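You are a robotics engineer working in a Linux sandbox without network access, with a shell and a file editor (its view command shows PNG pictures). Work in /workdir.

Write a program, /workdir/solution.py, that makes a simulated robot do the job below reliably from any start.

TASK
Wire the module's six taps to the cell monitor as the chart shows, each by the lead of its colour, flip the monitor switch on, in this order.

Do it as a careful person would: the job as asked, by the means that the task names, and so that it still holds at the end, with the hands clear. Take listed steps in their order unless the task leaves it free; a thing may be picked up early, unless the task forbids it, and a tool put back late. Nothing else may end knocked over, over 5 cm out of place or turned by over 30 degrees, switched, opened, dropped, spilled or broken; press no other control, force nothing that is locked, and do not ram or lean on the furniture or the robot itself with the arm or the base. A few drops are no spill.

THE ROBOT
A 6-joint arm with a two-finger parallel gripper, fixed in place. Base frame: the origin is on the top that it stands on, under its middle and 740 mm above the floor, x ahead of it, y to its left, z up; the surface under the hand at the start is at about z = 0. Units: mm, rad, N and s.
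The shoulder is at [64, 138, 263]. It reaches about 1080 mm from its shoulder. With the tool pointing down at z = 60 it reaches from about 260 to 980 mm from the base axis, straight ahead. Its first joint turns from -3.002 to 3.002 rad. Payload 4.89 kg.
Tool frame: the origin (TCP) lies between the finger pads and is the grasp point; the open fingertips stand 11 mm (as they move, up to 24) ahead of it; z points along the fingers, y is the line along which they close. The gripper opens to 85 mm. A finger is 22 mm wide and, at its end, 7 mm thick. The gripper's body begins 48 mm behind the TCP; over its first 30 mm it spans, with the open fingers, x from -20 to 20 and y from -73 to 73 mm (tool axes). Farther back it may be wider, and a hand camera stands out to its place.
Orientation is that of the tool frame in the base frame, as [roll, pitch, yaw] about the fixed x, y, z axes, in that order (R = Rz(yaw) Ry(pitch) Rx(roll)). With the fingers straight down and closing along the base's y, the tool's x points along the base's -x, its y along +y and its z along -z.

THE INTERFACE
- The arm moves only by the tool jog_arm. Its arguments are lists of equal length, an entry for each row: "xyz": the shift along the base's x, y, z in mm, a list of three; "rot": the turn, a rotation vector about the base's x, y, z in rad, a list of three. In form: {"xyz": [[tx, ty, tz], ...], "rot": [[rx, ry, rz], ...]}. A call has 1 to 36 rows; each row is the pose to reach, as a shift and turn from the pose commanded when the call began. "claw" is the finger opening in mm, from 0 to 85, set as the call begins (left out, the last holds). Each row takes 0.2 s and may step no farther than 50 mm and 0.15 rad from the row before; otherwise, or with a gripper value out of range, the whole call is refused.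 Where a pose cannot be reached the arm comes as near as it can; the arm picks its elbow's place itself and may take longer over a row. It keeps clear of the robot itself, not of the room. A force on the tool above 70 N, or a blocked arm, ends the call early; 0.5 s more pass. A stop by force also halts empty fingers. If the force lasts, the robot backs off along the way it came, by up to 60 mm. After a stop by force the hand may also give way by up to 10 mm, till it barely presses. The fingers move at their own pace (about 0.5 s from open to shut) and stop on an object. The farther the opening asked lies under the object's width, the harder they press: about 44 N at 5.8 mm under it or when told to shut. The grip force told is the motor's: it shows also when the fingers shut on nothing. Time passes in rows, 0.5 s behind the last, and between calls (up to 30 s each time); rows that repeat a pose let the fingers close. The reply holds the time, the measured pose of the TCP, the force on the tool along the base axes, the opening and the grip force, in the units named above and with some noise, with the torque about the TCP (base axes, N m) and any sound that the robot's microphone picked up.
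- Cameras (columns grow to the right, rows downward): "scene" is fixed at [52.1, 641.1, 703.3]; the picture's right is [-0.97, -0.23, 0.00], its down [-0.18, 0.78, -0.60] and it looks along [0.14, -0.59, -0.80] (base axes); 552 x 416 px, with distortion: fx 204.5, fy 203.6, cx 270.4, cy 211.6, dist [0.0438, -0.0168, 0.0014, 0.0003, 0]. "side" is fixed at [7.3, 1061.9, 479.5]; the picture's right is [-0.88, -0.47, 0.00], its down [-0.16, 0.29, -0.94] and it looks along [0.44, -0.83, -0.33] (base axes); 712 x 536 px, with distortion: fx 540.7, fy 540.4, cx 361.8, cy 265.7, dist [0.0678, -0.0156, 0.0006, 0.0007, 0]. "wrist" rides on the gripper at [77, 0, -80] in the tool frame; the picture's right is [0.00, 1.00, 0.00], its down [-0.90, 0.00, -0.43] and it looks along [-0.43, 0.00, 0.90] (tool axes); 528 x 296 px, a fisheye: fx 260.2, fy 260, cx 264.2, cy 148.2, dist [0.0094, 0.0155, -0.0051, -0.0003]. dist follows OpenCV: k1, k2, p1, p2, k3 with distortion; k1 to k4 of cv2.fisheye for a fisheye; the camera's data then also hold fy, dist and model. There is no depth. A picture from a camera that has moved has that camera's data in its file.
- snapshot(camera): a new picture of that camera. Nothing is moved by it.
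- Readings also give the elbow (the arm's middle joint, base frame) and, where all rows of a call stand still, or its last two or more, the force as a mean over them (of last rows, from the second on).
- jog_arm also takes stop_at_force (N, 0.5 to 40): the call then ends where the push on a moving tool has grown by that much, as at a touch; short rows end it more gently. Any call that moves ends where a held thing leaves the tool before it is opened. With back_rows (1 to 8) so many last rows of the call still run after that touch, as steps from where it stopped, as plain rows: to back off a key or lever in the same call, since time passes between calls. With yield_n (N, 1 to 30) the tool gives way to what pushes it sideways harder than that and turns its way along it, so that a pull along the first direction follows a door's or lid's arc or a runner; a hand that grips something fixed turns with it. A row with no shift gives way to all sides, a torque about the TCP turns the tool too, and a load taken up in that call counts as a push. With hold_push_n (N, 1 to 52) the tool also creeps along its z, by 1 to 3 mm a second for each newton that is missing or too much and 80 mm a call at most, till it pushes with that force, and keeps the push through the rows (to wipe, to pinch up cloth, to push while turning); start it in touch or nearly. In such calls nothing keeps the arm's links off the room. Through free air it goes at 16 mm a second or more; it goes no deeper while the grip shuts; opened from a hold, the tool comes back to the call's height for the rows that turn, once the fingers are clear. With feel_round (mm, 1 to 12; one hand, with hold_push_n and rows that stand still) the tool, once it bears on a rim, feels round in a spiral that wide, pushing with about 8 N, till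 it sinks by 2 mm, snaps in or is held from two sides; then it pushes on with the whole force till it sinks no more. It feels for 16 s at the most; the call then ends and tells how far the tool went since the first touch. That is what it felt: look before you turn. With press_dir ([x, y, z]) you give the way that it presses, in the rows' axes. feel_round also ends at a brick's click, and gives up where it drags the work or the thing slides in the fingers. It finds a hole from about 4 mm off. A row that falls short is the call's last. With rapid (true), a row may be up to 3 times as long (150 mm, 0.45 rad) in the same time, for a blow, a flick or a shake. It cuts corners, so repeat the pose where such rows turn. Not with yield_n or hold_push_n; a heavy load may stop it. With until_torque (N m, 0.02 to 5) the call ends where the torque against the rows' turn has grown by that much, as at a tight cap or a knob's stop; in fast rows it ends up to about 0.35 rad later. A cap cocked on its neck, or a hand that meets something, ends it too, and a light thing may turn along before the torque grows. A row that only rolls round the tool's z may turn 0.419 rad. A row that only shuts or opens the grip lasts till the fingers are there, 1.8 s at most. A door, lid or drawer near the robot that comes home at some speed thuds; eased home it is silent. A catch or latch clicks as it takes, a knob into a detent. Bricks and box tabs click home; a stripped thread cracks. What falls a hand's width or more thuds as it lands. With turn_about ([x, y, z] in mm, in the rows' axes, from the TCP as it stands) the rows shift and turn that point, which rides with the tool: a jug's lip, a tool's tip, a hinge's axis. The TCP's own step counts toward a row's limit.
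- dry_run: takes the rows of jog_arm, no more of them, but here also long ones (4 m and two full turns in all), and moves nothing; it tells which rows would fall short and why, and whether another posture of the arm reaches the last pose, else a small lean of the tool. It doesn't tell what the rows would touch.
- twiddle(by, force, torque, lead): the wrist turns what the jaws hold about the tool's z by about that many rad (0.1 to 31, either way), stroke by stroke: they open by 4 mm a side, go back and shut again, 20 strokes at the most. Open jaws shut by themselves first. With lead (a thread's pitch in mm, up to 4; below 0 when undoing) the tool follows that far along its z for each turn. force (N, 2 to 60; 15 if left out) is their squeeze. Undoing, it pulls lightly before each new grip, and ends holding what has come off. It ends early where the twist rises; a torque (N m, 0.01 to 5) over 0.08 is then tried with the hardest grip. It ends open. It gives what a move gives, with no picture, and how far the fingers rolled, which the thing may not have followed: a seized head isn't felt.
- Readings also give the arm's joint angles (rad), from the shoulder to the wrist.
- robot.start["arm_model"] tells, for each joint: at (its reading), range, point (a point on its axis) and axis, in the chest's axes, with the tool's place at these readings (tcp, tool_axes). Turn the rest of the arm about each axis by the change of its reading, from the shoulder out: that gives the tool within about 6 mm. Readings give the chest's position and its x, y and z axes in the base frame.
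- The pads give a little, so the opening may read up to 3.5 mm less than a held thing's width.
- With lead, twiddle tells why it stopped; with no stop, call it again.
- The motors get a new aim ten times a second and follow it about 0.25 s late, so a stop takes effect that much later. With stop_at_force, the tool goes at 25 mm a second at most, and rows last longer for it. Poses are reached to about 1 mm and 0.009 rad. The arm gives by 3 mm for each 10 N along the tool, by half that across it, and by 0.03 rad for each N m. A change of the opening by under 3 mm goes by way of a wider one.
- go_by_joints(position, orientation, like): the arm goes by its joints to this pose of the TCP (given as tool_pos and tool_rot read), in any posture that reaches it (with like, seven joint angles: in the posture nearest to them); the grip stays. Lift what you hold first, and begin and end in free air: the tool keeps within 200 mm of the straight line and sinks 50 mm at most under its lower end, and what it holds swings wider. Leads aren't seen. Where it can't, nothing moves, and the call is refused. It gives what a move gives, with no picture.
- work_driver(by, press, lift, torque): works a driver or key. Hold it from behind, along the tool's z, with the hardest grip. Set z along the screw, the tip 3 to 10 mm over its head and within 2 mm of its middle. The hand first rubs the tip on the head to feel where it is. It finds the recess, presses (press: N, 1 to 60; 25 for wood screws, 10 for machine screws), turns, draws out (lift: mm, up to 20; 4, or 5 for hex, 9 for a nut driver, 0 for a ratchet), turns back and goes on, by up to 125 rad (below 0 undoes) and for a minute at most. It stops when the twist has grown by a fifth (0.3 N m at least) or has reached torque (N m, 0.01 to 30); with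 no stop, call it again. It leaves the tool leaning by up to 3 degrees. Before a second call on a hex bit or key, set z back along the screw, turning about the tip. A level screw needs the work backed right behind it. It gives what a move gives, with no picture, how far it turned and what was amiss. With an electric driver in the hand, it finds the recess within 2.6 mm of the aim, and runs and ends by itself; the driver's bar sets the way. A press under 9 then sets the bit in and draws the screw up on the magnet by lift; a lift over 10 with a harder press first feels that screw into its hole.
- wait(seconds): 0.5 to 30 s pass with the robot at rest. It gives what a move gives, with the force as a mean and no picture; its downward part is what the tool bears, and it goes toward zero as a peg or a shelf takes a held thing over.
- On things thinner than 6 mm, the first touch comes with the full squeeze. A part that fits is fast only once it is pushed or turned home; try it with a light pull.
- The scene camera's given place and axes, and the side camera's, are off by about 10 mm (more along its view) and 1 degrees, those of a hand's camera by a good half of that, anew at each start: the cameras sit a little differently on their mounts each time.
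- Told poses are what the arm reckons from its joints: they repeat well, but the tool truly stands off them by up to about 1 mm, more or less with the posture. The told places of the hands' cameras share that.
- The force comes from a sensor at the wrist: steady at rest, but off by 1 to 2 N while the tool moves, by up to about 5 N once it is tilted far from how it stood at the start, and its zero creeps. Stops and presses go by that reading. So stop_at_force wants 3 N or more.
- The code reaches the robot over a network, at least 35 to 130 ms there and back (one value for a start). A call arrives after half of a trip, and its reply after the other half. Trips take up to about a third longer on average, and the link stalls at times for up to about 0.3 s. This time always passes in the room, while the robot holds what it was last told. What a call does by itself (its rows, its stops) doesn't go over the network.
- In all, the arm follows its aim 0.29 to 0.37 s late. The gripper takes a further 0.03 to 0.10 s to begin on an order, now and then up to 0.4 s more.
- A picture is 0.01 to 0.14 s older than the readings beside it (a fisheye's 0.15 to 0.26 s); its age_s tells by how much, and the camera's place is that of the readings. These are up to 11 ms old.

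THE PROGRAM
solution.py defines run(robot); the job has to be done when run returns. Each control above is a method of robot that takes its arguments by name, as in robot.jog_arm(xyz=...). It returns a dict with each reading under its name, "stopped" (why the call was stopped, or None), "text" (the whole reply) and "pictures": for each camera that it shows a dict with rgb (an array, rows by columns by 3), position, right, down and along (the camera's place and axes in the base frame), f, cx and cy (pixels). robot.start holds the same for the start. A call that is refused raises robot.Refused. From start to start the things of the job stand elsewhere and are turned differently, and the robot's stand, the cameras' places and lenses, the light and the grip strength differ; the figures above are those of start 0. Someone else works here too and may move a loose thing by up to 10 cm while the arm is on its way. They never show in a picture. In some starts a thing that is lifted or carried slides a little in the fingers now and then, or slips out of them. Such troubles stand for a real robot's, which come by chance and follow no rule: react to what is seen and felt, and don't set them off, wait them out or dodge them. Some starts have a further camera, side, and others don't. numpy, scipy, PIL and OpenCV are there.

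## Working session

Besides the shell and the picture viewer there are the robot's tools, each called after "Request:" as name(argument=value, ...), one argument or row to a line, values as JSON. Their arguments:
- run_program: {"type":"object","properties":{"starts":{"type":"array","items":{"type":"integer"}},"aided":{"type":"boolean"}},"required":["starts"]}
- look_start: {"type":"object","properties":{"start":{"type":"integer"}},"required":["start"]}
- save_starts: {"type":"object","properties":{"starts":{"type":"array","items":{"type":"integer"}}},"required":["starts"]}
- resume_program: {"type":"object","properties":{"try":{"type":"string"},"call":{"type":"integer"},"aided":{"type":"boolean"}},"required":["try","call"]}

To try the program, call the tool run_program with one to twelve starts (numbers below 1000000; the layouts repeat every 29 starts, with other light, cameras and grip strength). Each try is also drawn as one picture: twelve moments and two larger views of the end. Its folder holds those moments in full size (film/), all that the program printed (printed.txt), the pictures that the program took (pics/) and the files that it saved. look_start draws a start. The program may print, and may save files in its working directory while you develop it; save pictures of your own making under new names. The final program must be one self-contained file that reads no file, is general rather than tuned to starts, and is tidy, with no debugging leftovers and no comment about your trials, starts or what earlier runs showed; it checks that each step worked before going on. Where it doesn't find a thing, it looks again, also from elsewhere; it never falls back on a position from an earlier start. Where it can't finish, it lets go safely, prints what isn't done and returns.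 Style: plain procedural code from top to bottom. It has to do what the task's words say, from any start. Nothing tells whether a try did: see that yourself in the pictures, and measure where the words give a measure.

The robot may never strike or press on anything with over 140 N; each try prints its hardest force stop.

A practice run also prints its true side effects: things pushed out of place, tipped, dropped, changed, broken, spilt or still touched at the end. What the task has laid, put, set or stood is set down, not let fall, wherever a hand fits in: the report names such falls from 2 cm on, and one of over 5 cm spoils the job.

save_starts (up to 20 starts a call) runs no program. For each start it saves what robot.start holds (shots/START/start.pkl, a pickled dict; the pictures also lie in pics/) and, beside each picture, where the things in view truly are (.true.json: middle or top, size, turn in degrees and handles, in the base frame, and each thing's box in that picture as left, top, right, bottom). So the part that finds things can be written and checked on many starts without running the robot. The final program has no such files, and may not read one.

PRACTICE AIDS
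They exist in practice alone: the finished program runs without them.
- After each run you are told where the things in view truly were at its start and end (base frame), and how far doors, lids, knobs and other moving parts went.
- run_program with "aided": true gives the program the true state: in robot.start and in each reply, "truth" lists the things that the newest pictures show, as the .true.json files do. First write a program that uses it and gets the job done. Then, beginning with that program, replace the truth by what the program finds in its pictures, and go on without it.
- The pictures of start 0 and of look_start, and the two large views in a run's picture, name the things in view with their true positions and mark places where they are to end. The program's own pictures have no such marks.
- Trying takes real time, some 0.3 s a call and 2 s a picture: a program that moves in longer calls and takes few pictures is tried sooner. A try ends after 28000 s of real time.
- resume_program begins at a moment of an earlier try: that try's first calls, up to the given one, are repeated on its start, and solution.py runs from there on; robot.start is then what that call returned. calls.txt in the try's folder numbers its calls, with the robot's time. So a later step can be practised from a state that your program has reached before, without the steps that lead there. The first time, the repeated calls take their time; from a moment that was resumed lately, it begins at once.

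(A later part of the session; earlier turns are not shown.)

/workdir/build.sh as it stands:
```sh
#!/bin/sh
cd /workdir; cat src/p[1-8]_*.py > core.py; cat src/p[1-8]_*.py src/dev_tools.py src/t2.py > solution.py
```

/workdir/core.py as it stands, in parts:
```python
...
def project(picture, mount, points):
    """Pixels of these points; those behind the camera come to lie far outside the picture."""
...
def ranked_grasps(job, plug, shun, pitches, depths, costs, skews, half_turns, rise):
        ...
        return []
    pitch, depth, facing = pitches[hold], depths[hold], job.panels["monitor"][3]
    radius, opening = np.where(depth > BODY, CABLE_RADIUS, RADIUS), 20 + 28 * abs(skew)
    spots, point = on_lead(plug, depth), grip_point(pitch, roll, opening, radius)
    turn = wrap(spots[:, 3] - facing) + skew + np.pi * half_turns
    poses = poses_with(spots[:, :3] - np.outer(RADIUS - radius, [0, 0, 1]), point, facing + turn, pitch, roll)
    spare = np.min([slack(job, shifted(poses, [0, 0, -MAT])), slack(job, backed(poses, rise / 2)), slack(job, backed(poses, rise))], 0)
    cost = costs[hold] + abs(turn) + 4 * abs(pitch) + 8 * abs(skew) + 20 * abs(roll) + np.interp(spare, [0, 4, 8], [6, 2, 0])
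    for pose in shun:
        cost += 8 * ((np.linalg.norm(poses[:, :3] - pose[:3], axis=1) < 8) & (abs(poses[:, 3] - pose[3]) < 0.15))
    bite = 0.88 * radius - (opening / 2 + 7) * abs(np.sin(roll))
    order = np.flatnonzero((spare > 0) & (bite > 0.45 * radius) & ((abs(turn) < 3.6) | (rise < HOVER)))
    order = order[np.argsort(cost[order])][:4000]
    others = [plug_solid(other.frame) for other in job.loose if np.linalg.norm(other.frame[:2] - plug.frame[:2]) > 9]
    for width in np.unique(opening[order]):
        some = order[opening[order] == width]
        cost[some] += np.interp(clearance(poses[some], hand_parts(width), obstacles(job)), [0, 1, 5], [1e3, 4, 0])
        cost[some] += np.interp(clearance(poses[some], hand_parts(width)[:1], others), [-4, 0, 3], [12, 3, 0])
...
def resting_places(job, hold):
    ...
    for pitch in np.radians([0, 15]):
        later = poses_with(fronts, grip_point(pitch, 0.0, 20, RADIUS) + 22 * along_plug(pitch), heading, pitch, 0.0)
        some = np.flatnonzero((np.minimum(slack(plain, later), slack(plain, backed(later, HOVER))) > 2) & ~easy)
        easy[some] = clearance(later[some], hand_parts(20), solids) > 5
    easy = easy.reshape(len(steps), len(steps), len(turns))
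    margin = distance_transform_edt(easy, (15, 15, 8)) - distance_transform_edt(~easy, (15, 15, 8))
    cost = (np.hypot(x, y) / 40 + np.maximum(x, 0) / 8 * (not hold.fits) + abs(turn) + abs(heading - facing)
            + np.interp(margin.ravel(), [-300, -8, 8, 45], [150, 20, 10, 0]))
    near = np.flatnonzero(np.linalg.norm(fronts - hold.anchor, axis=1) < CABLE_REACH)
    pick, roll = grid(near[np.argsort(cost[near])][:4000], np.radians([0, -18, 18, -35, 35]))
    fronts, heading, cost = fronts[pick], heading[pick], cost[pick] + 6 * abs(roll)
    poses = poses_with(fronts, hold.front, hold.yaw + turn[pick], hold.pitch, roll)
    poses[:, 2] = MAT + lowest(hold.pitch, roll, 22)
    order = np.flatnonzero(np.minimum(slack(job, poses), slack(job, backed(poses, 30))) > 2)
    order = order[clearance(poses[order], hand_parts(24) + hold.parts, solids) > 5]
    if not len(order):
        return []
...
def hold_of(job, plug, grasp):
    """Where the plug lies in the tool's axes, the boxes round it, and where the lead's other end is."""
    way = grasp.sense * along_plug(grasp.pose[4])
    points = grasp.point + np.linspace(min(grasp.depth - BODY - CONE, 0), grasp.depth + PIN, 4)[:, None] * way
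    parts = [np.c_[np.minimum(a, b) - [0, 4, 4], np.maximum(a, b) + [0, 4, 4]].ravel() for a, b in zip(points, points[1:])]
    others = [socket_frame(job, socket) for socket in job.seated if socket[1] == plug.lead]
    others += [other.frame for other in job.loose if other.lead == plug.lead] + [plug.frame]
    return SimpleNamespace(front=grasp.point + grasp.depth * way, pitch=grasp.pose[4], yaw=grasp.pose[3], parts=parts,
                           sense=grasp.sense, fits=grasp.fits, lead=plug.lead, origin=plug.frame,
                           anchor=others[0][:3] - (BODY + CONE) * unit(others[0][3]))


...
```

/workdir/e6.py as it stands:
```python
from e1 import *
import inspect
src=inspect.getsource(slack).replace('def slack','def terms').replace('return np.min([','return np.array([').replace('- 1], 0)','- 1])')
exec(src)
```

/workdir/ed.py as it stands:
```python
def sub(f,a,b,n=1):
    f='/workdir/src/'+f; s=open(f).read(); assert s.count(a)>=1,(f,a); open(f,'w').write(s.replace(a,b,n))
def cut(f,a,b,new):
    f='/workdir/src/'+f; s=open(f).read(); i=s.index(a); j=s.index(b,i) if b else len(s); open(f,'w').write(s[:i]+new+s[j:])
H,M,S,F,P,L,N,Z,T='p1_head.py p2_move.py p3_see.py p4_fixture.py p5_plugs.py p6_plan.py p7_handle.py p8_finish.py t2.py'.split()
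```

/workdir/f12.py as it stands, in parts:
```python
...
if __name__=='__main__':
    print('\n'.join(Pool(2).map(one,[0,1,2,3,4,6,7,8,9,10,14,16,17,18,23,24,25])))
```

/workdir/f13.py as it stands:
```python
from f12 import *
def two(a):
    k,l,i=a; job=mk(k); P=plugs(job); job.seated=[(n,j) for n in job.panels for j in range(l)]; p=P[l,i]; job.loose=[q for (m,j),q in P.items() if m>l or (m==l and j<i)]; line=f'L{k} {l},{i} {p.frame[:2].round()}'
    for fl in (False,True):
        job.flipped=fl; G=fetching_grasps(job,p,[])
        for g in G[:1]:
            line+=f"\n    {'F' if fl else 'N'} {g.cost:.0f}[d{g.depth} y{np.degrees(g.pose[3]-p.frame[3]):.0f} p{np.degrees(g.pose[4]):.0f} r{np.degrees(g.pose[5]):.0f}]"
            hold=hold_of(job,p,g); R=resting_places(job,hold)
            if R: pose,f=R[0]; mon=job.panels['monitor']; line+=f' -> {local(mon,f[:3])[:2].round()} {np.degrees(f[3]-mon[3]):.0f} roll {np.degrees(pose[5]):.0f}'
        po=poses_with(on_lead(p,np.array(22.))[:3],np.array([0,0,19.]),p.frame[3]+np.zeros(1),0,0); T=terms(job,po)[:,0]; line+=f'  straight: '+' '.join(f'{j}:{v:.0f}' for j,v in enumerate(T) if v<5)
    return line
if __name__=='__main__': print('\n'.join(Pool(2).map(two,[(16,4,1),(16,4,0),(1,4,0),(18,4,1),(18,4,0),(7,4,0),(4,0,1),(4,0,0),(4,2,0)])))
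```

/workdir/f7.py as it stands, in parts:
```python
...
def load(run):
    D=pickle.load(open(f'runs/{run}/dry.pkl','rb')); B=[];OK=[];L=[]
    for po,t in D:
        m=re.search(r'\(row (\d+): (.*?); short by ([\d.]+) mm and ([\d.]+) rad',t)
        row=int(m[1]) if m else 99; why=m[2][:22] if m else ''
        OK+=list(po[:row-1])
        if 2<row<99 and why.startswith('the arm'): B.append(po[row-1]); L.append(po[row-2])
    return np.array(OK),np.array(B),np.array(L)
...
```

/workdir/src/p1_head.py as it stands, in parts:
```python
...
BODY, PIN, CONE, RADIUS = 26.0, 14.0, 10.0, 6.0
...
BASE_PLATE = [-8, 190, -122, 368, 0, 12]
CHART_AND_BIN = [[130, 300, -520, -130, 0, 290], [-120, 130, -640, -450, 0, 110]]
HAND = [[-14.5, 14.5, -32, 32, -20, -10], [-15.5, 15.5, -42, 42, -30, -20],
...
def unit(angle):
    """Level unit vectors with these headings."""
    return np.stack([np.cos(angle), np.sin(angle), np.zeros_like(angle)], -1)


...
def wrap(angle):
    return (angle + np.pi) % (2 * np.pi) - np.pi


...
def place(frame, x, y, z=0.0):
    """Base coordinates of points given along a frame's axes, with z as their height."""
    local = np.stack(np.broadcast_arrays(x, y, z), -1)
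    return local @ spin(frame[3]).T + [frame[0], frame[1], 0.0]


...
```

View /workdir/v.png

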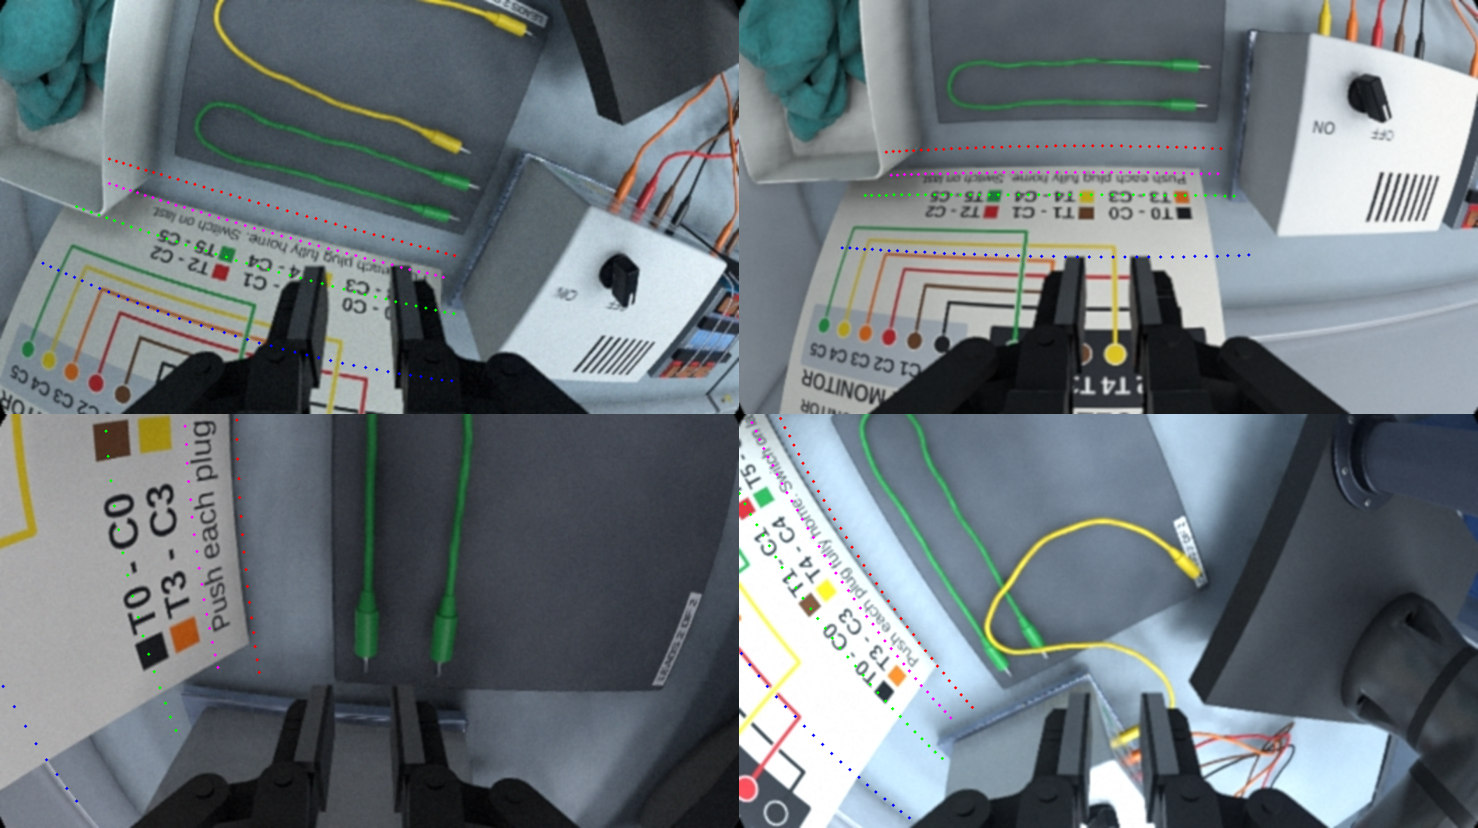

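```bash
cd /workdir; python - <<'E'
from e1 import *
for run,c,es in (('021_start29',(247,643-414),[(100,731-414),(0,790-414)]),('021_start35',(1208-739,170),[(1222-739,330)]),('021_start38',(936-739,668-414),[(860-739,790-414)])):
    S=pickle.load(open(f'runs/{run}/shots.pkl','rb'))
    s=max((s for s in S if s['panels']),key=lambda s:-np.linalg.norm(project(s['pic'],s['mount'],place(s['panels']['monitor'],150.,-250.,40.))-[264,100]))
    mon=s['panels']['monitor']; pr=lambda x,y,z:project(s['pic'],s['mount'],place(mon,x,y,z))
    x,y=least_squares(lambda p:pr(p[0],p[1],2.)-np.array(c)/1.4,[140,-150]).x; print(run,round(x),round(y),[least_squares(lambda p:pr(p[0],y,p[1])-np.array(e)/1.4,[200,50]).x for e in es])
E
```

```text
021_start29 134 -153 [array([181. ,  90.7]), array([211.9, 142. ])]
021_start35 155 -142 [array([271.7, 130.2])]
021_start38 131 -189 [array([181.3, 135.6])]
```

```bash
cd /workdir; cat > e8.py <<'E'
from ed import *
sub(H,'CHART_AND_BIN = [[130, 300, -520, -130, 0, 290], [-120, 130, -640, -450, 0, 110]]','''CHART_AND_BIN = [[130, 330, -520, -130, 0, 60], [160, 330, -520, -130, 60, 140], [200, 330, -520, -130, 140, 290],
                 [-120, 130, -640, -450, 0, 110]]''')
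sub(L,'''    for pose in shun:
''','''    cost += 10 * abs(skew * pitch) * (depth <= BODY)
    for pose in shun:
''')
sub(L,'''    near = np.flatnonzero(''','''    trail = hold.origin[:3] - fronts + hold.depth * unit(heading)
    cost += max(hold.depth - 60, 0) / 5 * abs(wrap(np.arctan2(trail[:, 1], trail[:, 0]) - heading))
    near = np.flatnonzero(''')
sub(N,'sense=grasp.sense, fits=grasp.fits,','depth=grasp.depth, sense=grasp.sense, fits=grasp.fits,')
E
python e8.py; ./build.sh; sed -i 's/\[0,1,2,3,4,6,7,8,9,10,14,16,17,18,23,24,25\]/[4,6,8,10,14,16,17,25]/' f12.py; python f12.py; sed -i 's/(16,4,1),(16,4,0),(1,4,0),(18,4,1),(18,4,0),(7,4,0),(4,0,1),(4,0,0),(4,2,0)/(16,4,0),(1,4,0),(18,4,0)/' f13.py; python f13.py
```

```text
L4 T0:12[d26 y-360 p-20 r-4|0 w0] C0:NONE C2:11[d24 y-360 p-2 r-8|0 w0] C5:NONE 0.5s
L6 C2:12[d24 y-360 p-2 r0|-30 w0] C3:4F[d22 y0 p3 r0|0 w0] C4:8F[d22 y0 p3 r8|-14 w0] T4:NONE C5:14F[d19 y0 p3 r-8|-28 w0] 0.7s
L8 C2:12[d24 y-360 p-2 r0|-30 w0] C3:4F[d22 y0 p3 r0|0 w0] C4:9F[d24 y0 p0 r8|-18 w0] T4:NONE C5:15F[d16 y0 p7 r-4|-28 w0] 0.7s
L10 C1:9[d24 y-360 p-2 r0|-28 w0] C2:19[d26 y-360 p-4 r0|-32 w0] C3:4F[d22 y-0 p3 r0|0 w0] C4:8F[d22 y-0 p3 r8|-16 w0] T4:NONE C5:13[d19 y-0 p3 r-4|16 w1] 0.7s
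L14 C2:18[d26 y-360 p-4 r0|-32 w0] C3:4F[d22 y0 p3 r0|0 w0] C4:8F[d22 y0 p3 r8|-16 w0] T4:NONE C5:9[d22 y0 p3 r-4|16 w1] 0.7s
L16 C2:12[d24 y-360 p-2 r0|-30 w0] C3:4F[d22 y-0 p3 r0|0 w0] C4:8F[d22 y-0 p3 r8|-16 w0] T4:NONE C5:19F[d19 y-0 p3 r-8|-28 w0] 0.7s
L17 T0:12[d26 y0 p-20 r-4|0 w0] C0:33F[d22 y25 p-4 r-4|0 w0] C2:10[d24 y0 p-2 r-8|0 w0] C5:NONE 0.5s
L25 C2:14[d24 y-360 p-2 r0|-32 w0] C3:4F[d22 y0 p3 r0|0 w0] C4:8F[d22 y0 p3 r8|-16 w0] T4:NONE C5:17[d19 y0 p3 r-8|18 w2] 0.7s
L16 4,0 [  76. -235.]
    N 15[d82.0 y-40 p-25 r0] -> [  43. -209.] 66 roll 0  straight: 4:-37 11:1 12:1 14:-20
    F 15[d82.0 y-40 p-25 r0] -> [  43. -209.] 66 roll 0  straight: 11:-39 12:-52 13:5 14:-20
L1 4,0 [  76. -235.]
    N 15[d82.0 y-40 p-25 r0] -> [  50. -234.] 34 roll 0  straight: 4:-37 11:1 12:1 14:-20
    F 15[d82.0 y-40 p-25 r0] -> [  50. -234.] 34 roll 0  straight: 11:-39 12:-52 13:5 14:-20
L18 4,0 [  40. -271.]
    N 14[d52.0 y-40 p-35 r0] -> [  64. -220.] 35 roll 0  straight: 3:5 4:4 11:-2 12:-24 13:-27
    F 13[d67.0 y-20 p-35 r0] -> [  64. -220.] 40 roll 0  straight: 3:5 11:-57 12:-61
```

```bash
cd /workdir; ls; cat build.sh; cat st.sh; wc -l src/*.py; cat src/p1_head.py
```

```text
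a.png
bound.pkl
build.sh
c1.py
core.py
d1.py
d10.py
d2.py
d3.py
d4.py
d5.npy
d5.py
d6.py
d7.py
d8.py
d9.py
e1.py
e2.py
e3.py
e4.py
e5.py
e6.py
e7.py
e8.py
ed.py
exp_head.py
f1.py
f10.py
f11.py
f12.py
f13.py
f2.py
f3.py
f4.py
f5.py
f6.py
f7.py
f8.py
f9.py
fit2.py
fitdry.py
flipdata.pkl
geo.py
geo2.py
geo3.py
kin.py
lib0.py
log.txt
mkres.py
mkx.py
mons.pkl
mont.py
pics
runs
shots
solution.py
src
src_016
src_021
st.sh
start0
tab.py
v.png
v2.png
x1.py
x2.py
x3.py
x4.py
x5.py
x6.py
#!/bin/sh
cd /workdir; cat src/p[1-8]_*.py > core.py; cat src/p[1-8]_*.py src/dev_tools.py src/t2.py > solution.py
#!/bin/bash
# st.sh RUN : one summary per start
for d in runs/$1_start*; do f=$d/log.txt
echo "$(basename $d) end=$(date -r $f +%H:%M) done=$(grep -c DONE $f) fetch=$(grep -c FETCH $f) takeF=$(grep -c 'take_up False' $f) plugF=$(grep -c 'plug_in.*False' $f) felt=$(grep -c ' felt' $f) worked=$(grep -c ' worked' $f) noroute=$(grep -c 'no route' $f) oor=$(grep -c 'out of reach' $f) $(grep -h -e Unfinished: -e Error $f | cut -c1-90)"
done
   24 src/dev_tools.py
  230 src/p1_head.py
  148 src/p2_move.py
   63 src/p3_see.py
  146 src/p4_fixture.py
  143 src/p5_plugs.py
  126 src/p6_plan.py
  204 src/p7_handle.py
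   60 src/p8_finish.py
   19 src/t1.py
   47 src/t2.py
 1210 total
"""Wire the module's six taps to the cell monitor, then turn the monitor's switch on.

A pose is [x, y, z, yaw, pitch, roll]: the TCP in the base frame, the heading of a plug between
the fingers, the hand's lean back toward its camera, and its roll about that plug.
A frame is [x, y, z, yaw]: for a panel, the middle of its socket row and the way into it; for a
plug, the place where its pin leaves its body and the way that the pin points.
"""
import re
from types import SimpleNamespace

import cv2
import numpy as np
from scipy.ndimage import distance_transform_edt
from scipy.optimize import least_squares
from scipy.sparse.csgraph import dijkstra
from scipy.spatial.transform import Rotation

# The chart: lead n joins tap Tn to input Cn. Seen from the front, the taps stand in this order.
COLOURS = ("black", "brown", "red", "orange", "yellow", "green")
TAP_ORDER = (0, 2, 4, 1, 3, 5)
HUES = (None, 22, 0, 20, 45, 135)

# Sizes of the parts, in mm.
SOCKET_Y = 85.0 - 34.0 * np.arange(6)
SOCKET_Z = 50.0
RING_RADIUS = {"monitor": 12.0, "module": 10.0}
MODULE_Y = 250.0
MONITOR_TOP, MODULE_TOP, KNOB_TOP = 125.0, 108.0, 152.0
KNOB = np.array([39.5, -55.0])
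KNOB_OFF, KNOB_ON = np.radians(33.0), np.radians(-35.0)
BODY, PIN, CONE, RADIUS = 26.0, 14.0, 10.0, 6.0
CABLE_RADIUS, CABLE_REACH, CABLE_STEP = 2.5, 410.0, 6.0
TIP = 24.5
MAT = 8.0
HOVER = 70.0
STANDOFF = 5.0
RELEASE = 16.0
TRAVEL_COST = np.array([1, 1, 1, 80, 150, 150])
CAMERA = np.array([77.0, 0.0, -80.0])
SHOULDER = np.array([60.0, 0.0, 263.0])
MAST = np.array([-87.0, -165.0])

# A plug's outline in its frame, as points and the way inward, each x + iy: front, flanks, cone and cable.
OUTLINE = np.array([[y * 1j, -1] for y in np.linspace(-4.5, 4.5, 6)]
                   + [[x + y * side * 1j, -side * 1j] for side in (-1, 1) for x, y in (
                       (-2, 6), (-7, 6), (-11, 6), (-15, 6), (-19, 6), (-23, 6), (-29, 4.2), (-32, 3.5),
                       (-35, 2.7), (-38, 2.4), (-41, 2.4), (-44, 2.4))])
MATCH = 0.55
SOFT = 0.08

# Where to look for the leads, in the monitor's frame.
SEARCH_SPOTS = [(-40, 440), (-40, -190), (-110, 330), (-110, 130), (-110, -70), (-40, 580), (-40, -330),
                (-200, 440), (-200, -190), (100, 480), (-240, 130)]

# Solids as [x from, x to, y from, y to, z from, z to].
STAND = [-120, 150, -215, 130, 68, 100]
MONITOR = [[0, 168, -110, 110, 0, MONITOR_TOP], [24, 55, -70, -40, MONITOR_TOP, 134]]
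MODULE = [[0, 23, -105, 105, 0, 88], [23, 180, -92, 92, 0, 120]]
BASE_PLATE = [-8, 190, -122, 368, 0, 12]
CHART_AND_BIN = [[130, 330, -520, -130, 0, 60], [160, 330, -520, -130, 60, 140], [200, 330, -520, -130, 140, 290],
                 [-120, 130, -640, -450, 0, 110]]
HAND = [[-14.5, 14.5, -32, 32, -20, -10], [-15.5, 15.5, -42, 42, -30, -20],
        [-17.5, 17.5, -54, 54, -48, -30], [-19.5, 19.5, -65, 65, -103, -48],
        [-34, 34, -34, 34, -240, -103], [-53, -20, -16, 16, -121, -83], [66, 100, -14, 14, -120, -80]]


class Unfinished(Exception):
    """A step that could not be done."""


# ---------------------------------------------------------------- geometry

def unit(angle):
    """Level unit vectors with these headings."""
    return np.stack([np.cos(angle), np.sin(angle), np.zeros_like(angle)], -1)


def spin(angle):
    return Rotation.from_euler("z", angle).as_matrix()


def wrap(angle):
    return (angle + np.pi) % (2 * np.pi) - np.pi


def dot(a, b):
    return np.sum(a * b, -1)


def place(frame, x, y, z=0.0):
    """Base coordinates of points given along a frame's axes, with z as their height."""
    local = np.stack(np.broadcast_arrays(x, y, z), -1)
    return local @ spin(frame[3]).T + [frame[0], frame[1], 0.0]


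def local(frame, points):
    """The reverse of place."""
    return (points - np.array([frame[0], frame[1], 0.0])) @ spin(frame[3])


def axes(poses):
    """The tool's axes, as columns, at these poses."""
    angles = poses[..., [3, 5, 4]] * [1, 1, -1]
    matrix = Rotation.from_euler("ZXY", angles.reshape(-1, 3)).as_matrix()
    return matrix.reshape(poses.shape[:-1] + (3, 3)) * [-1, 1, -1]


def poses_with(points, held_at, yaw, pitch, roll):
    """The poses that bring the tool's point held_at onto these points."""
    angles = np.stack(np.broadcast_arrays(yaw, pitch, roll), -1).astype(float)
    poses = np.concatenate([np.zeros_like(angles), angles], -1)
    poses[..., :3] = points - dot(axes(poses), np.asarray(held_at, float)[..., None, :])
    return poses


def shifted(poses, by):
    return poses + np.r_[by, 0.0, 0.0, 0.0]


def backed(poses, distance):
    """Poses drawn back along the fingers."""
    return np.concatenate([poses[..., :3] - distance * axes(poses)[..., 2], poses[..., 3:]], -1)


def grid(*values):
    """Every combination of these values, as one flat array for each."""
    return [part.ravel() for part in np.meshgrid(*values, indexing="ij")]


def solid(limits, frame=(0.0, 0.0, 0.0, 0.0)):
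    """A box in a frame, as its middle, axes and half sizes."""
    limits = np.reshape(limits, (3, 2)).astype(float)
    return place(frame, *limits.mean(1)), spin(frame[3]), np.diff(limits)[:, 0] / 2


def hand_parts(opening):
    pad, finger = opening / 2 + 7, opening / 2 + 13.5
    return [[-11, 11, -pad, pad, 0, TIP], [-12, 12, -finger, finger, -10, TIP - 3]] + HAND


def clearance(poses, parts, solids):
    """For each pose, the least gap up to 20 mm between the hand's parts and the solids, by separating axes."""
    if not len(poses):
        return np.zeros(0)
    limits = np.reshape(parts, (-1, 3, 2))
    halves = np.diff(limits)[..., 0] / 2
    tool = axes(poses)
    middles = poses[:, None, :3] + limits.mean(2) @ tool.transpose(0, 2, 1)
    gaps = np.full(len(poses), 20.0)
    for middle, frame, half in solids:
        offsets = (middles - middle) @ frame
        pose, part = np.nonzero((abs(offsets) - half).max(-1) < np.linalg.norm(halves, axis=1) + 20)
        own = (frame.T @ tool[pose]).transpose(0, 2, 1)
        fixed = np.broadcast_to(np.eye(3), own.shape)
        crossed = np.cross(own[:, :, None], fixed[:, None]).reshape(-1, 9, 3) + 1e-9
        ways = np.concatenate([own, fixed, crossed / np.linalg.norm(crossed, axis=-1, keepdims=True)], 1)
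        apart = (abs(dot(ways, offsets[pose, part, None])) - abs(ways) @ half
                 - dot(abs(ways @ own.transpose(0, 2, 1)), halves[part, None]))
        np.minimum.at(gaps, pose, apart.max(1))
    return gaps


def to_segment(points, start, end):
    span = end - start
    share = np.clip(dot(points - start, span) / (dot(span, span) + 1e-9), 0, 1)
    return np.linalg.norm(points - start - share[:, None] * span, axis=-1)


def slack(job, poses):
    """For each pose, about how many mm the arm has to spare before it meets itself or a joint's end."""
    tool = axes(poses)
    along = tool[:, :, 2]
    wrist = poses[:, :3] - 242 * along
    radius = np.maximum(np.linalg.norm((wrist - SHOULDER)[:, :2], axis=1), 135)
    first = np.arctan2(wrist[:, 1], wrist[:, 0] - SHOULDER[0]) - np.arcsin(134 / radius)
    ahead, aside = unit(first), unit(first + np.pi / 2)
    link = np.cross(aside, along)
    link /= np.linalg.norm(link, axis=-1, keepdims=True)
    knuckle = wrist + (-100 if job.flipped else 100) * link
    out, up = dot(knuckle - SHOULDER, ahead), knuckle[:, 2] - SHOULDER[2]
    span = np.hypot(out, up)
    bend = np.arccos(np.clip((span ** 2 - 425 ** 2 - 392 ** 2) / (2 * 425 * 392), -1, 1))
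    second = np.arctan2(out, up) - np.arctan2(392 * np.sin(bend), 425 + 392 * np.cos(bend))
    fourth = second + bend - np.arctan2(link[:, 2], -dot(link, ahead)) - np.pi * job.flipped
    last = np.arctan2(dot(tool[:, :, 0], np.cross(along, link)), dot(tool[:, :, 0], link))
    last = first - poses[:, 3] + wrap(last - first + poses[:, 3]) + np.pi * job.flipped
    root = SHOULDER + 138 * aside
    elbow = root + 425 * (np.sin(second)[:, None] * ahead + np.cos(second)[:, None] * [0, 0, 1])
    body, lens, foot = wrist + 160 * along, poses[:, :3] + tool @ [85, 0, -100], SHOULDER - [0, 0, 160]
    chain = [point[:, :2] for point in (elbow, elbow - 131 * aside, knuckle - 131 * aside, knuckle - 140 * aside)]
    return np.min([800 - span, 200 * (fourth + 1.12), 200 * (3.02 - abs(last)), 200 * (first + 2.2),
                   to_segment(knuckle, root, elbow) - 140, to_segment(wrist - 42 * along, root, elbow) - 110,
                   knuckle[:, 2] - (215 if job.flipped else 140),
                   to_segment(body, SHOULDER, root) - 150, to_segment(body, foot, SHOULDER) - 160,
                   to_segment(lens, root, elbow) - 105, to_segment(lens, foot, SHOULDER) - 110,
                   *[to_segment(MAST, start, end) - 94 for start, end in zip(chain, chain[1:])],
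                   clearance(poses, hand_parts(16), [solid(STAND)]) - 1], 0)


def in_posture(job, flipped):
    """The job as it would be with the wrist flipped or not. Flipped, the arm folds less near its own base."""
    return SimpleNamespace(**{**vars(job), "flipped": flipped})


def bench_solids(job):
    """The module, the monitor and what else stands on the bench."""
    monitor, module = job.panels["monitor"], job.panels["module"]
    bar = np.r_[place(monitor, *KNOB), monitor[3] + KNOB_OFF]
    return ([solid(box, monitor) for box in MONITOR + [BASE_PLATE] + CHART_AND_BIN]
            + [solid(box, module) for box in MODULE] + [solid([-18, 18, -6, 6, MONITOR_TOP, KNOB_TOP + 1], bar)])


def plug_solid(frame):
    return solid([-BODY - CONE / 2, 0, -5, 5, frame[2] - 4.5, frame[2] + 4.5], frame)


def socket_frame(job, socket):
    """The frame of a plug that is home in this socket, a pair of a panel's name and a lead's number."""
    name, lead = socket
    panel = job.panels[name]
    column = lead if name == "monitor" else TAP_ORDER.index(lead)
    return np.r_[place(panel, 0.0, SOCKET_Y[column], panel[2]), panel[3]]


def obstacles(job):
    if not job.panels:
        return []
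    return bench_solids(job) + [plug_solid(socket_frame(job, socket)) for socket in job.seated]
```

```bash
cd /workdir; cat src/p2_move.py; cat src/t2.py; cat src/dev_tools.py
```

```text
# ---------------------------------------------------------------- motion

def measured(job, reply):
    """The pose that a reply tells, with its yaw counted on from the commanded one."""
    tool = Rotation.from_euler("xyz", reply["tool_rot"]).as_matrix() * [-1, 1, -1]
    yaw, roll, pitch = Rotation.from_matrix(tool).as_euler("ZXY")
    return np.r_[reply["tool_pos"], job.pose[3] + wrap(yaw - job.pose[3]), -pitch, roll]


def rows_through(start, stops, step):
    """Poses at most a step apart from the start through the stops, with a rest at each stop."""
    rows = []
    for stop in stops:
        change = stop - start
        count = int(np.ceil(max(np.linalg.norm(change[:3]) / step, np.linalg.norm(change[3:]) / 0.12)))
        if count:
            rows += [start + change * (k + 1) / count for k in range(count)] + [stop] * 2
        start = stop
    return np.array(rows or [start])


def as_jog(start, rows):
    """Rows as shifts and turns from the start."""
    turns = Rotation.from_matrix(axes(rows) @ axes(start).T).as_rotvec()
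    for k in range(1, len(turns)):
        other = turns[k] * (1 - 2 * np.pi / (np.linalg.norm(turns[k]) + 1e-9))
        if np.linalg.norm(other - turns[k - 1]) < np.linalg.norm(turns[k] - turns[k - 1]):
            turns[k] = other
    return {"xyz": (rows[:, :3] - start[:3]).tolist(), "rot": turns.tolist()}


def move(job, *stops, step=40.0, rest=1, **options):
    """Go straight through the stops. The last reply is returned; job.arrived tells how it ended."""
    rows = rows_through(job.pose, stops, step)
    rows = np.vstack([rows[:-1]] + [stops[-1]] * (rest - 1)) if len(rows) > 1 else np.repeat(rows, rest, 0)
    while len(rows):
        too_far = np.flatnonzero(np.linalg.norm(rows[:, 3:] - job.pose[3:], axis=1) > 2.4)
        count = min(36, len(rows), *too_far[:1])
        reply = job.robot.jog_arm(**as_jog(job.pose, rows[:count]), **options)
        job.pose, rows = rows[count - 1], rows[count:]
        job.heard.update(re.findall(r"\w+", " ".join(re.findall(r"^heard.*", reply["text"], re.MULTILINE))))
        job.arrived = not reply["stopped"] and "out of reach" not in reply["text"]
        if not job.arrived or "hold_push_n" in options:
            job.pose = measured(job, reply)
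            break
    job.reading = reply
    return reply


def grip(job, opening):
    """Set the fingers and return the gap that they come to."""
    job.opening = max(opening, 12)
    return move(job, job.pose, rest=4, claw=opening)["finger_gap"]


def within_reach(job, stops):
    """Ask the arm whether it can pass through these stops."""
    rows = rows_through(job.pose, stops, 60.0)
    rows = rows[np.unique(np.linspace(0, len(rows) - 1, 36).round().astype(int))]
    try:
        return "short" not in job.robot.dry_run(**as_jog(job.pose, rows))["text"]
    except job.robot.Refused:
        return False


def route(job, goal, hold, wary):
    """The shortest clear way to the goal through random poses, as its stops, or None."""
    ends, solids, random = np.array([job.pose, goal]), obstacles(job), np.random.default_rng(wary)

    def gaps(poses):
        hand = clearance(poses, hand_parts(job.opening), solids)
        return np.minimum(hand, clearance(poses, hold.parts, solids + [solid(STAND)])) if hold else hand

    end_gaps, end_slacks = gaps(ends), slack(job, ends)
    anchor = hold.anchor if hold else goal[:3]
    tether = max(CABLE_REACH, *np.linalg.norm(ends[:, :3] - anchor, axis=1) + 20) if hold else np.inf

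    def clear(poses):
        offsets = poses[:, None] - ends
        away = np.maximum(np.linalg.norm(offsets * TRAVEL_COST, axis=2) - 25, 0)
        height = np.min(ends[:, 2] - 1 + np.linalg.norm(offsets[..., :2], axis=2), 1).clip(None, 100)
        spare = np.min(np.minimum(end_slacks - 1, 2) + 0.04 * wary * away, 1).clip(None, 2 + 6 * wary)
        room = np.min(np.minimum(end_gaps - 0.5, 12 - 4 * wary) + 0.3 / 3 ** wary * away, 1).clip(None, 12)
        return ((poses[:, 2] > height) & (np.linalg.norm(poses[:, :3] - anchor, axis=1) < tether)
                & (slack(job, poses) > spare) & (gaps(poses) > room))

    if clear(rows_through(job.pose, [goal], 8.0)).all():
        return [goal]
    nodes = ends[0] + random.uniform(-0.4, 1.4, (2000, 1)).clip(0, 1) * (ends[1] - ends[0])
    nodes[:, 2] += random.exponential(60, 2000)
    nodes += random.normal(0, [110, 110, 0, 0.4, 0.25, 0.35], (2000, 6)) * random.uniform(0, 1, (2000, 1)) ** 2
    nodes = np.vstack([backed(ends, rise) for rise in (35, 70, 105)] + [nodes])
    nodes = np.vstack([ends, nodes[clear(nodes)][:130 + 60 * wary]])
    a, b = np.triu_indices(len(nodes), 1)
    for share in (0.5, 0.2, 0.8):
        keep = clear(nodes[a] + share * (nodes[b] - nodes[a]))
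        a, b = a[keep], b[keep]
    lengths = np.full((len(nodes), len(nodes)), np.inf)
    lengths[a, b] = lengths[b, a] = np.linalg.norm((nodes[a] - nodes[b]) * TRAVEL_COST, axis=1) + 30
    checked = set()
    for _ in range(1000):
        parents, path = dijkstra(lengths, indices=1, return_predecessors=True)[1], [0]
        if parents[0] < 0:
            return None
        while path[-1] != 1:
            path.append(parents[path[-1]])
        for a, b in set(zip(path, path[1:])) - checked:
            checked.add((a, b))
            if not clear(rows_through(nodes[a], [nodes[b]], 8.0)).all():
                lengths[a, b] = lengths[b, a] = np.inf
        if np.isfinite(lengths[path[:-1], path[1:]]).all():
            return list(nodes[path[1:]])
    return None


def travel(job, goal, then=(), hold=None):
    """Go to the goal by a clear way, provided that the poses 'then' can be reached from there."""
    for wary in range(3):
        stops = route(job, goal, hold, wary)
        if stops and within_reach(job, stops + list(then)):
            move(job, *stops, step=25.0 if hold else 40.0, rest=2)
            return job.arrived
    return False


def tool_at(job, joints):
    """The tool's position and orientation at these joint angles."""
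    model = job.robot.start["arm_model"]
    position, tool = np.array(model["tcp"]), Rotation.from_matrix(np.transpose(model["tool_axes"]))
    for point, axis, change in list(zip(model["point"], model["axis"], joints - model["at"]))[::-1]:
        turn = Rotation.from_rotvec(np.multiply(axis, change))
        position, tool = point + turn.apply(position - point), turn * tool
    return {"position": (position + [0, 0, SHOULDER[2]]).tolist(), "orientation": tool.as_euler("xyz").tolist()}


def set_wrist(job, flipped):
    """Flip the wrist, or flip it back, high above the module and the monitor. Tells whether it is as asked."""
    if job.flipped != flipped:
        middle = place(job.panels["monitor"], 60.0, MODULE_Y / 2) - SHOULDER
        plain = np.array([np.arctan2(middle[1], middle[0]) - 0.35, 0.1, 0, 2.05, 2.15, np.pi / 2, -0.8])
        path = np.linspace(plain, plain + np.pi * np.array([0, 0, 0, 0, -1, -1, 1]), 6)[::1 if flipped else -1]
        if travel(job, np.r_[tool_at(job, path[0])["position"], plain[0] - plain[6], 0, 0]):
            for joints in path[1:]:
                job.reading = job.robot.go_by_joints(**tool_at(job, joints), like=joints.tolist())
            job.pose, job.flipped = measured(job, job.reading), job.reading["joint angles"][5] < 0
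    return job.flipped == flipped


def tplugs(job, lead):
    out=[]
    for t in DEV.truth or []:
        if t['name']==COLOURS[lead]+' plug':
            h=np.radians(t['yaw']+90); out.append('(%.0f,%.0f,%.0f|%.0f,%s)'%(*local(job.panels['monitor'],np.array(t['centre'])),np.degrees(wrap(h-job.panels['monitor'][3])), t.get('tilt')))
    return ' '.join(out)
def PROBE(job, what, seat, *more):
    if seat is None: return log('  ',what,*more)
    m=measured(job,job.reading); L=lambda v:local(np.r_[0,0,0,seat[3]],np.array(v)).round(1); r=job.reading
    text=''
    if what=='before':
        socket,hold=more; DEV.tag=(what,socket,hold); snapshot(job); DEV.tag=None; text=tplugs(job,socket[1])
    log('  ',what,L(m[:3]-seat[:3]),'F',L(r['contact_force']).round(),'gap',r['finger_gap'],text,*((np.degrees(m[3]-job.panels['monitor'][3]).round(),r['ft_torque'],job.heard) if what=='turn' else ()))
def traced(name, show):
    old=globals()[name]
    def new(job,*a,**k):
        r=old(job,*a,**k); show(job,r,*a); return r
    globals()[name]=new
def fr(job,f): return np.r_[local(job.panels['monitor'],f[:3])[:2],np.degrees(wrap(f[3]-job.panels['monitor'][3]))].round(1)
traced('search',lambda job,r,lead,w: log('search',COLOURS[lead],[(fr(job,p.frame).tolist(),float(round(p.match,2))) for p in r],'truth',tplugs(job,lead)))
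traced('hover_over',lambda job,r,*a: log(' hover',None if r[1] is None else (fr(job,r[0].frame).tolist(),float(round(r[0].match,2)),'d',int(r[1].depth),'ypr',np.degrees(wrap(r[1].pose[3:]-[r[0].frame[3],0,0])).round().tolist(),'cost',float(round(r[1].cost,1)),'' if r[1].fits else 'FETCH','FLIP' if r[1].flipped else '')))
traced('take_up',lambda job,r,*a: log(' take_up',bool(r),'gap',job.reading['finger_gap']))
traced('plug_in',lambda job,r,hold,s: log(' plug_in',s,r,'roll',round(np.degrees(job.pose[5]))))
traced('set_down',lambda job,r,hold: log(' set_down',fr(job,job.loose[0].frame)))
traced('travel',lambda job,r,goal,*a: r or log('   no route',fr(job,goal),goal[2:].round(2)))
def run(robot):
    robot = Spy(robot)
    joints = robot.start["joint angles"]
    job = SimpleNamespace(robot=robot, panels={}, seated=[], loose=[], grounds=[], heard=set(), mount=np.zeros(6), opening=85, flipped=False, pose=np.r_[0, 0, 0, joints[0] - joints[6], 0, 0])
    job.pose = measured(job, robot.start); DEV.job = job
    try:
        locate_sockets(job)
        mon = job.panels['monitor']; log('monitor',mon*[1,1,1,57.3],local(mon,job.panels['module'][:3]))
        grip(job, 20)
        for _ in range(3):
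            for lead in range(6):
                wire(job, lead)
                if not all((name, lead) in job.seated for name in job.panels): raise Unfinished(COLOURS[lead])
            check_plugs(job)
            if len(job.seated) == 12: break
        switch_on(job)
        log('DONE', job.heard)
        go_to_view(job,place(mon,-60.,100.,50.),mon[3],380); snapshot(job)
        for t in DEV.truth or []:
            if t['name'].endswith('lead'): log('LEAD',t['name'],local(mon,np.array(t['corners'])[:2]).round().tolist(),t['top_z'])
    except Exception: log(traceback.format_exc())
    dump()

# ================= development only =================
import pickle, time, traceback
np.set_printoptions(suppress=True, precision=2, linewidth=220)
LOG = open('log.txt', 'w'); DEV = SimpleNamespace(shots=[], calls=0, t=0, truth=None, job=None)
def log(*a):
    print(f'[{DEV.calls} {DEV.t:.0f}s]', *a, file=LOG, flush=True)
class Spy:
    def __init__(self, robot): self.r = robot; self.start = robot.start; self.Refused = robot.Refused
    def __getattr__(self, name):
        def call(**kw):
            r = getattr(self.r, name)(**kw); DEV.calls += 1; DEV.t = r.get('time_s', DEV.t)
            if name == 'snapshot':
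                DEV.truth = r.get('truth'); j = DEV.job
                DEV.shots.append(dict(call=DEV.calls, pic=r['pictures'].get('wrist'), truth=DEV.truth, pose=j.pose.copy(), mount=j.mount.copy(), panels=dict(j.panels), opening=j.opening, flipped=j.flipped, seated=list(j.seated), tag=getattr(DEV,'tag',None)))
            if name == 'dry_run' and 'short' in r['text']: log('DRY', r['text'][r['text'].find('('):][:90])
            if name == 'jog_arm':
                odd = [l[:100] for l in r['text'].split('\n') if l.startswith(('heard', 'out of reach'))]
                odd=[o for o in odd if o!='heard: snap']
                if r['stopped'] and 'as much as was asked' not in r['stopped'] and 'it sank and bears' not in r['stopped']: odd.append(r['stopped'][:90])
                if odd: log('   ', odd)
            return r
        return call
def dump(): pickle.dump(DEV.shots, open('shots.pkl', 'wb'))
```

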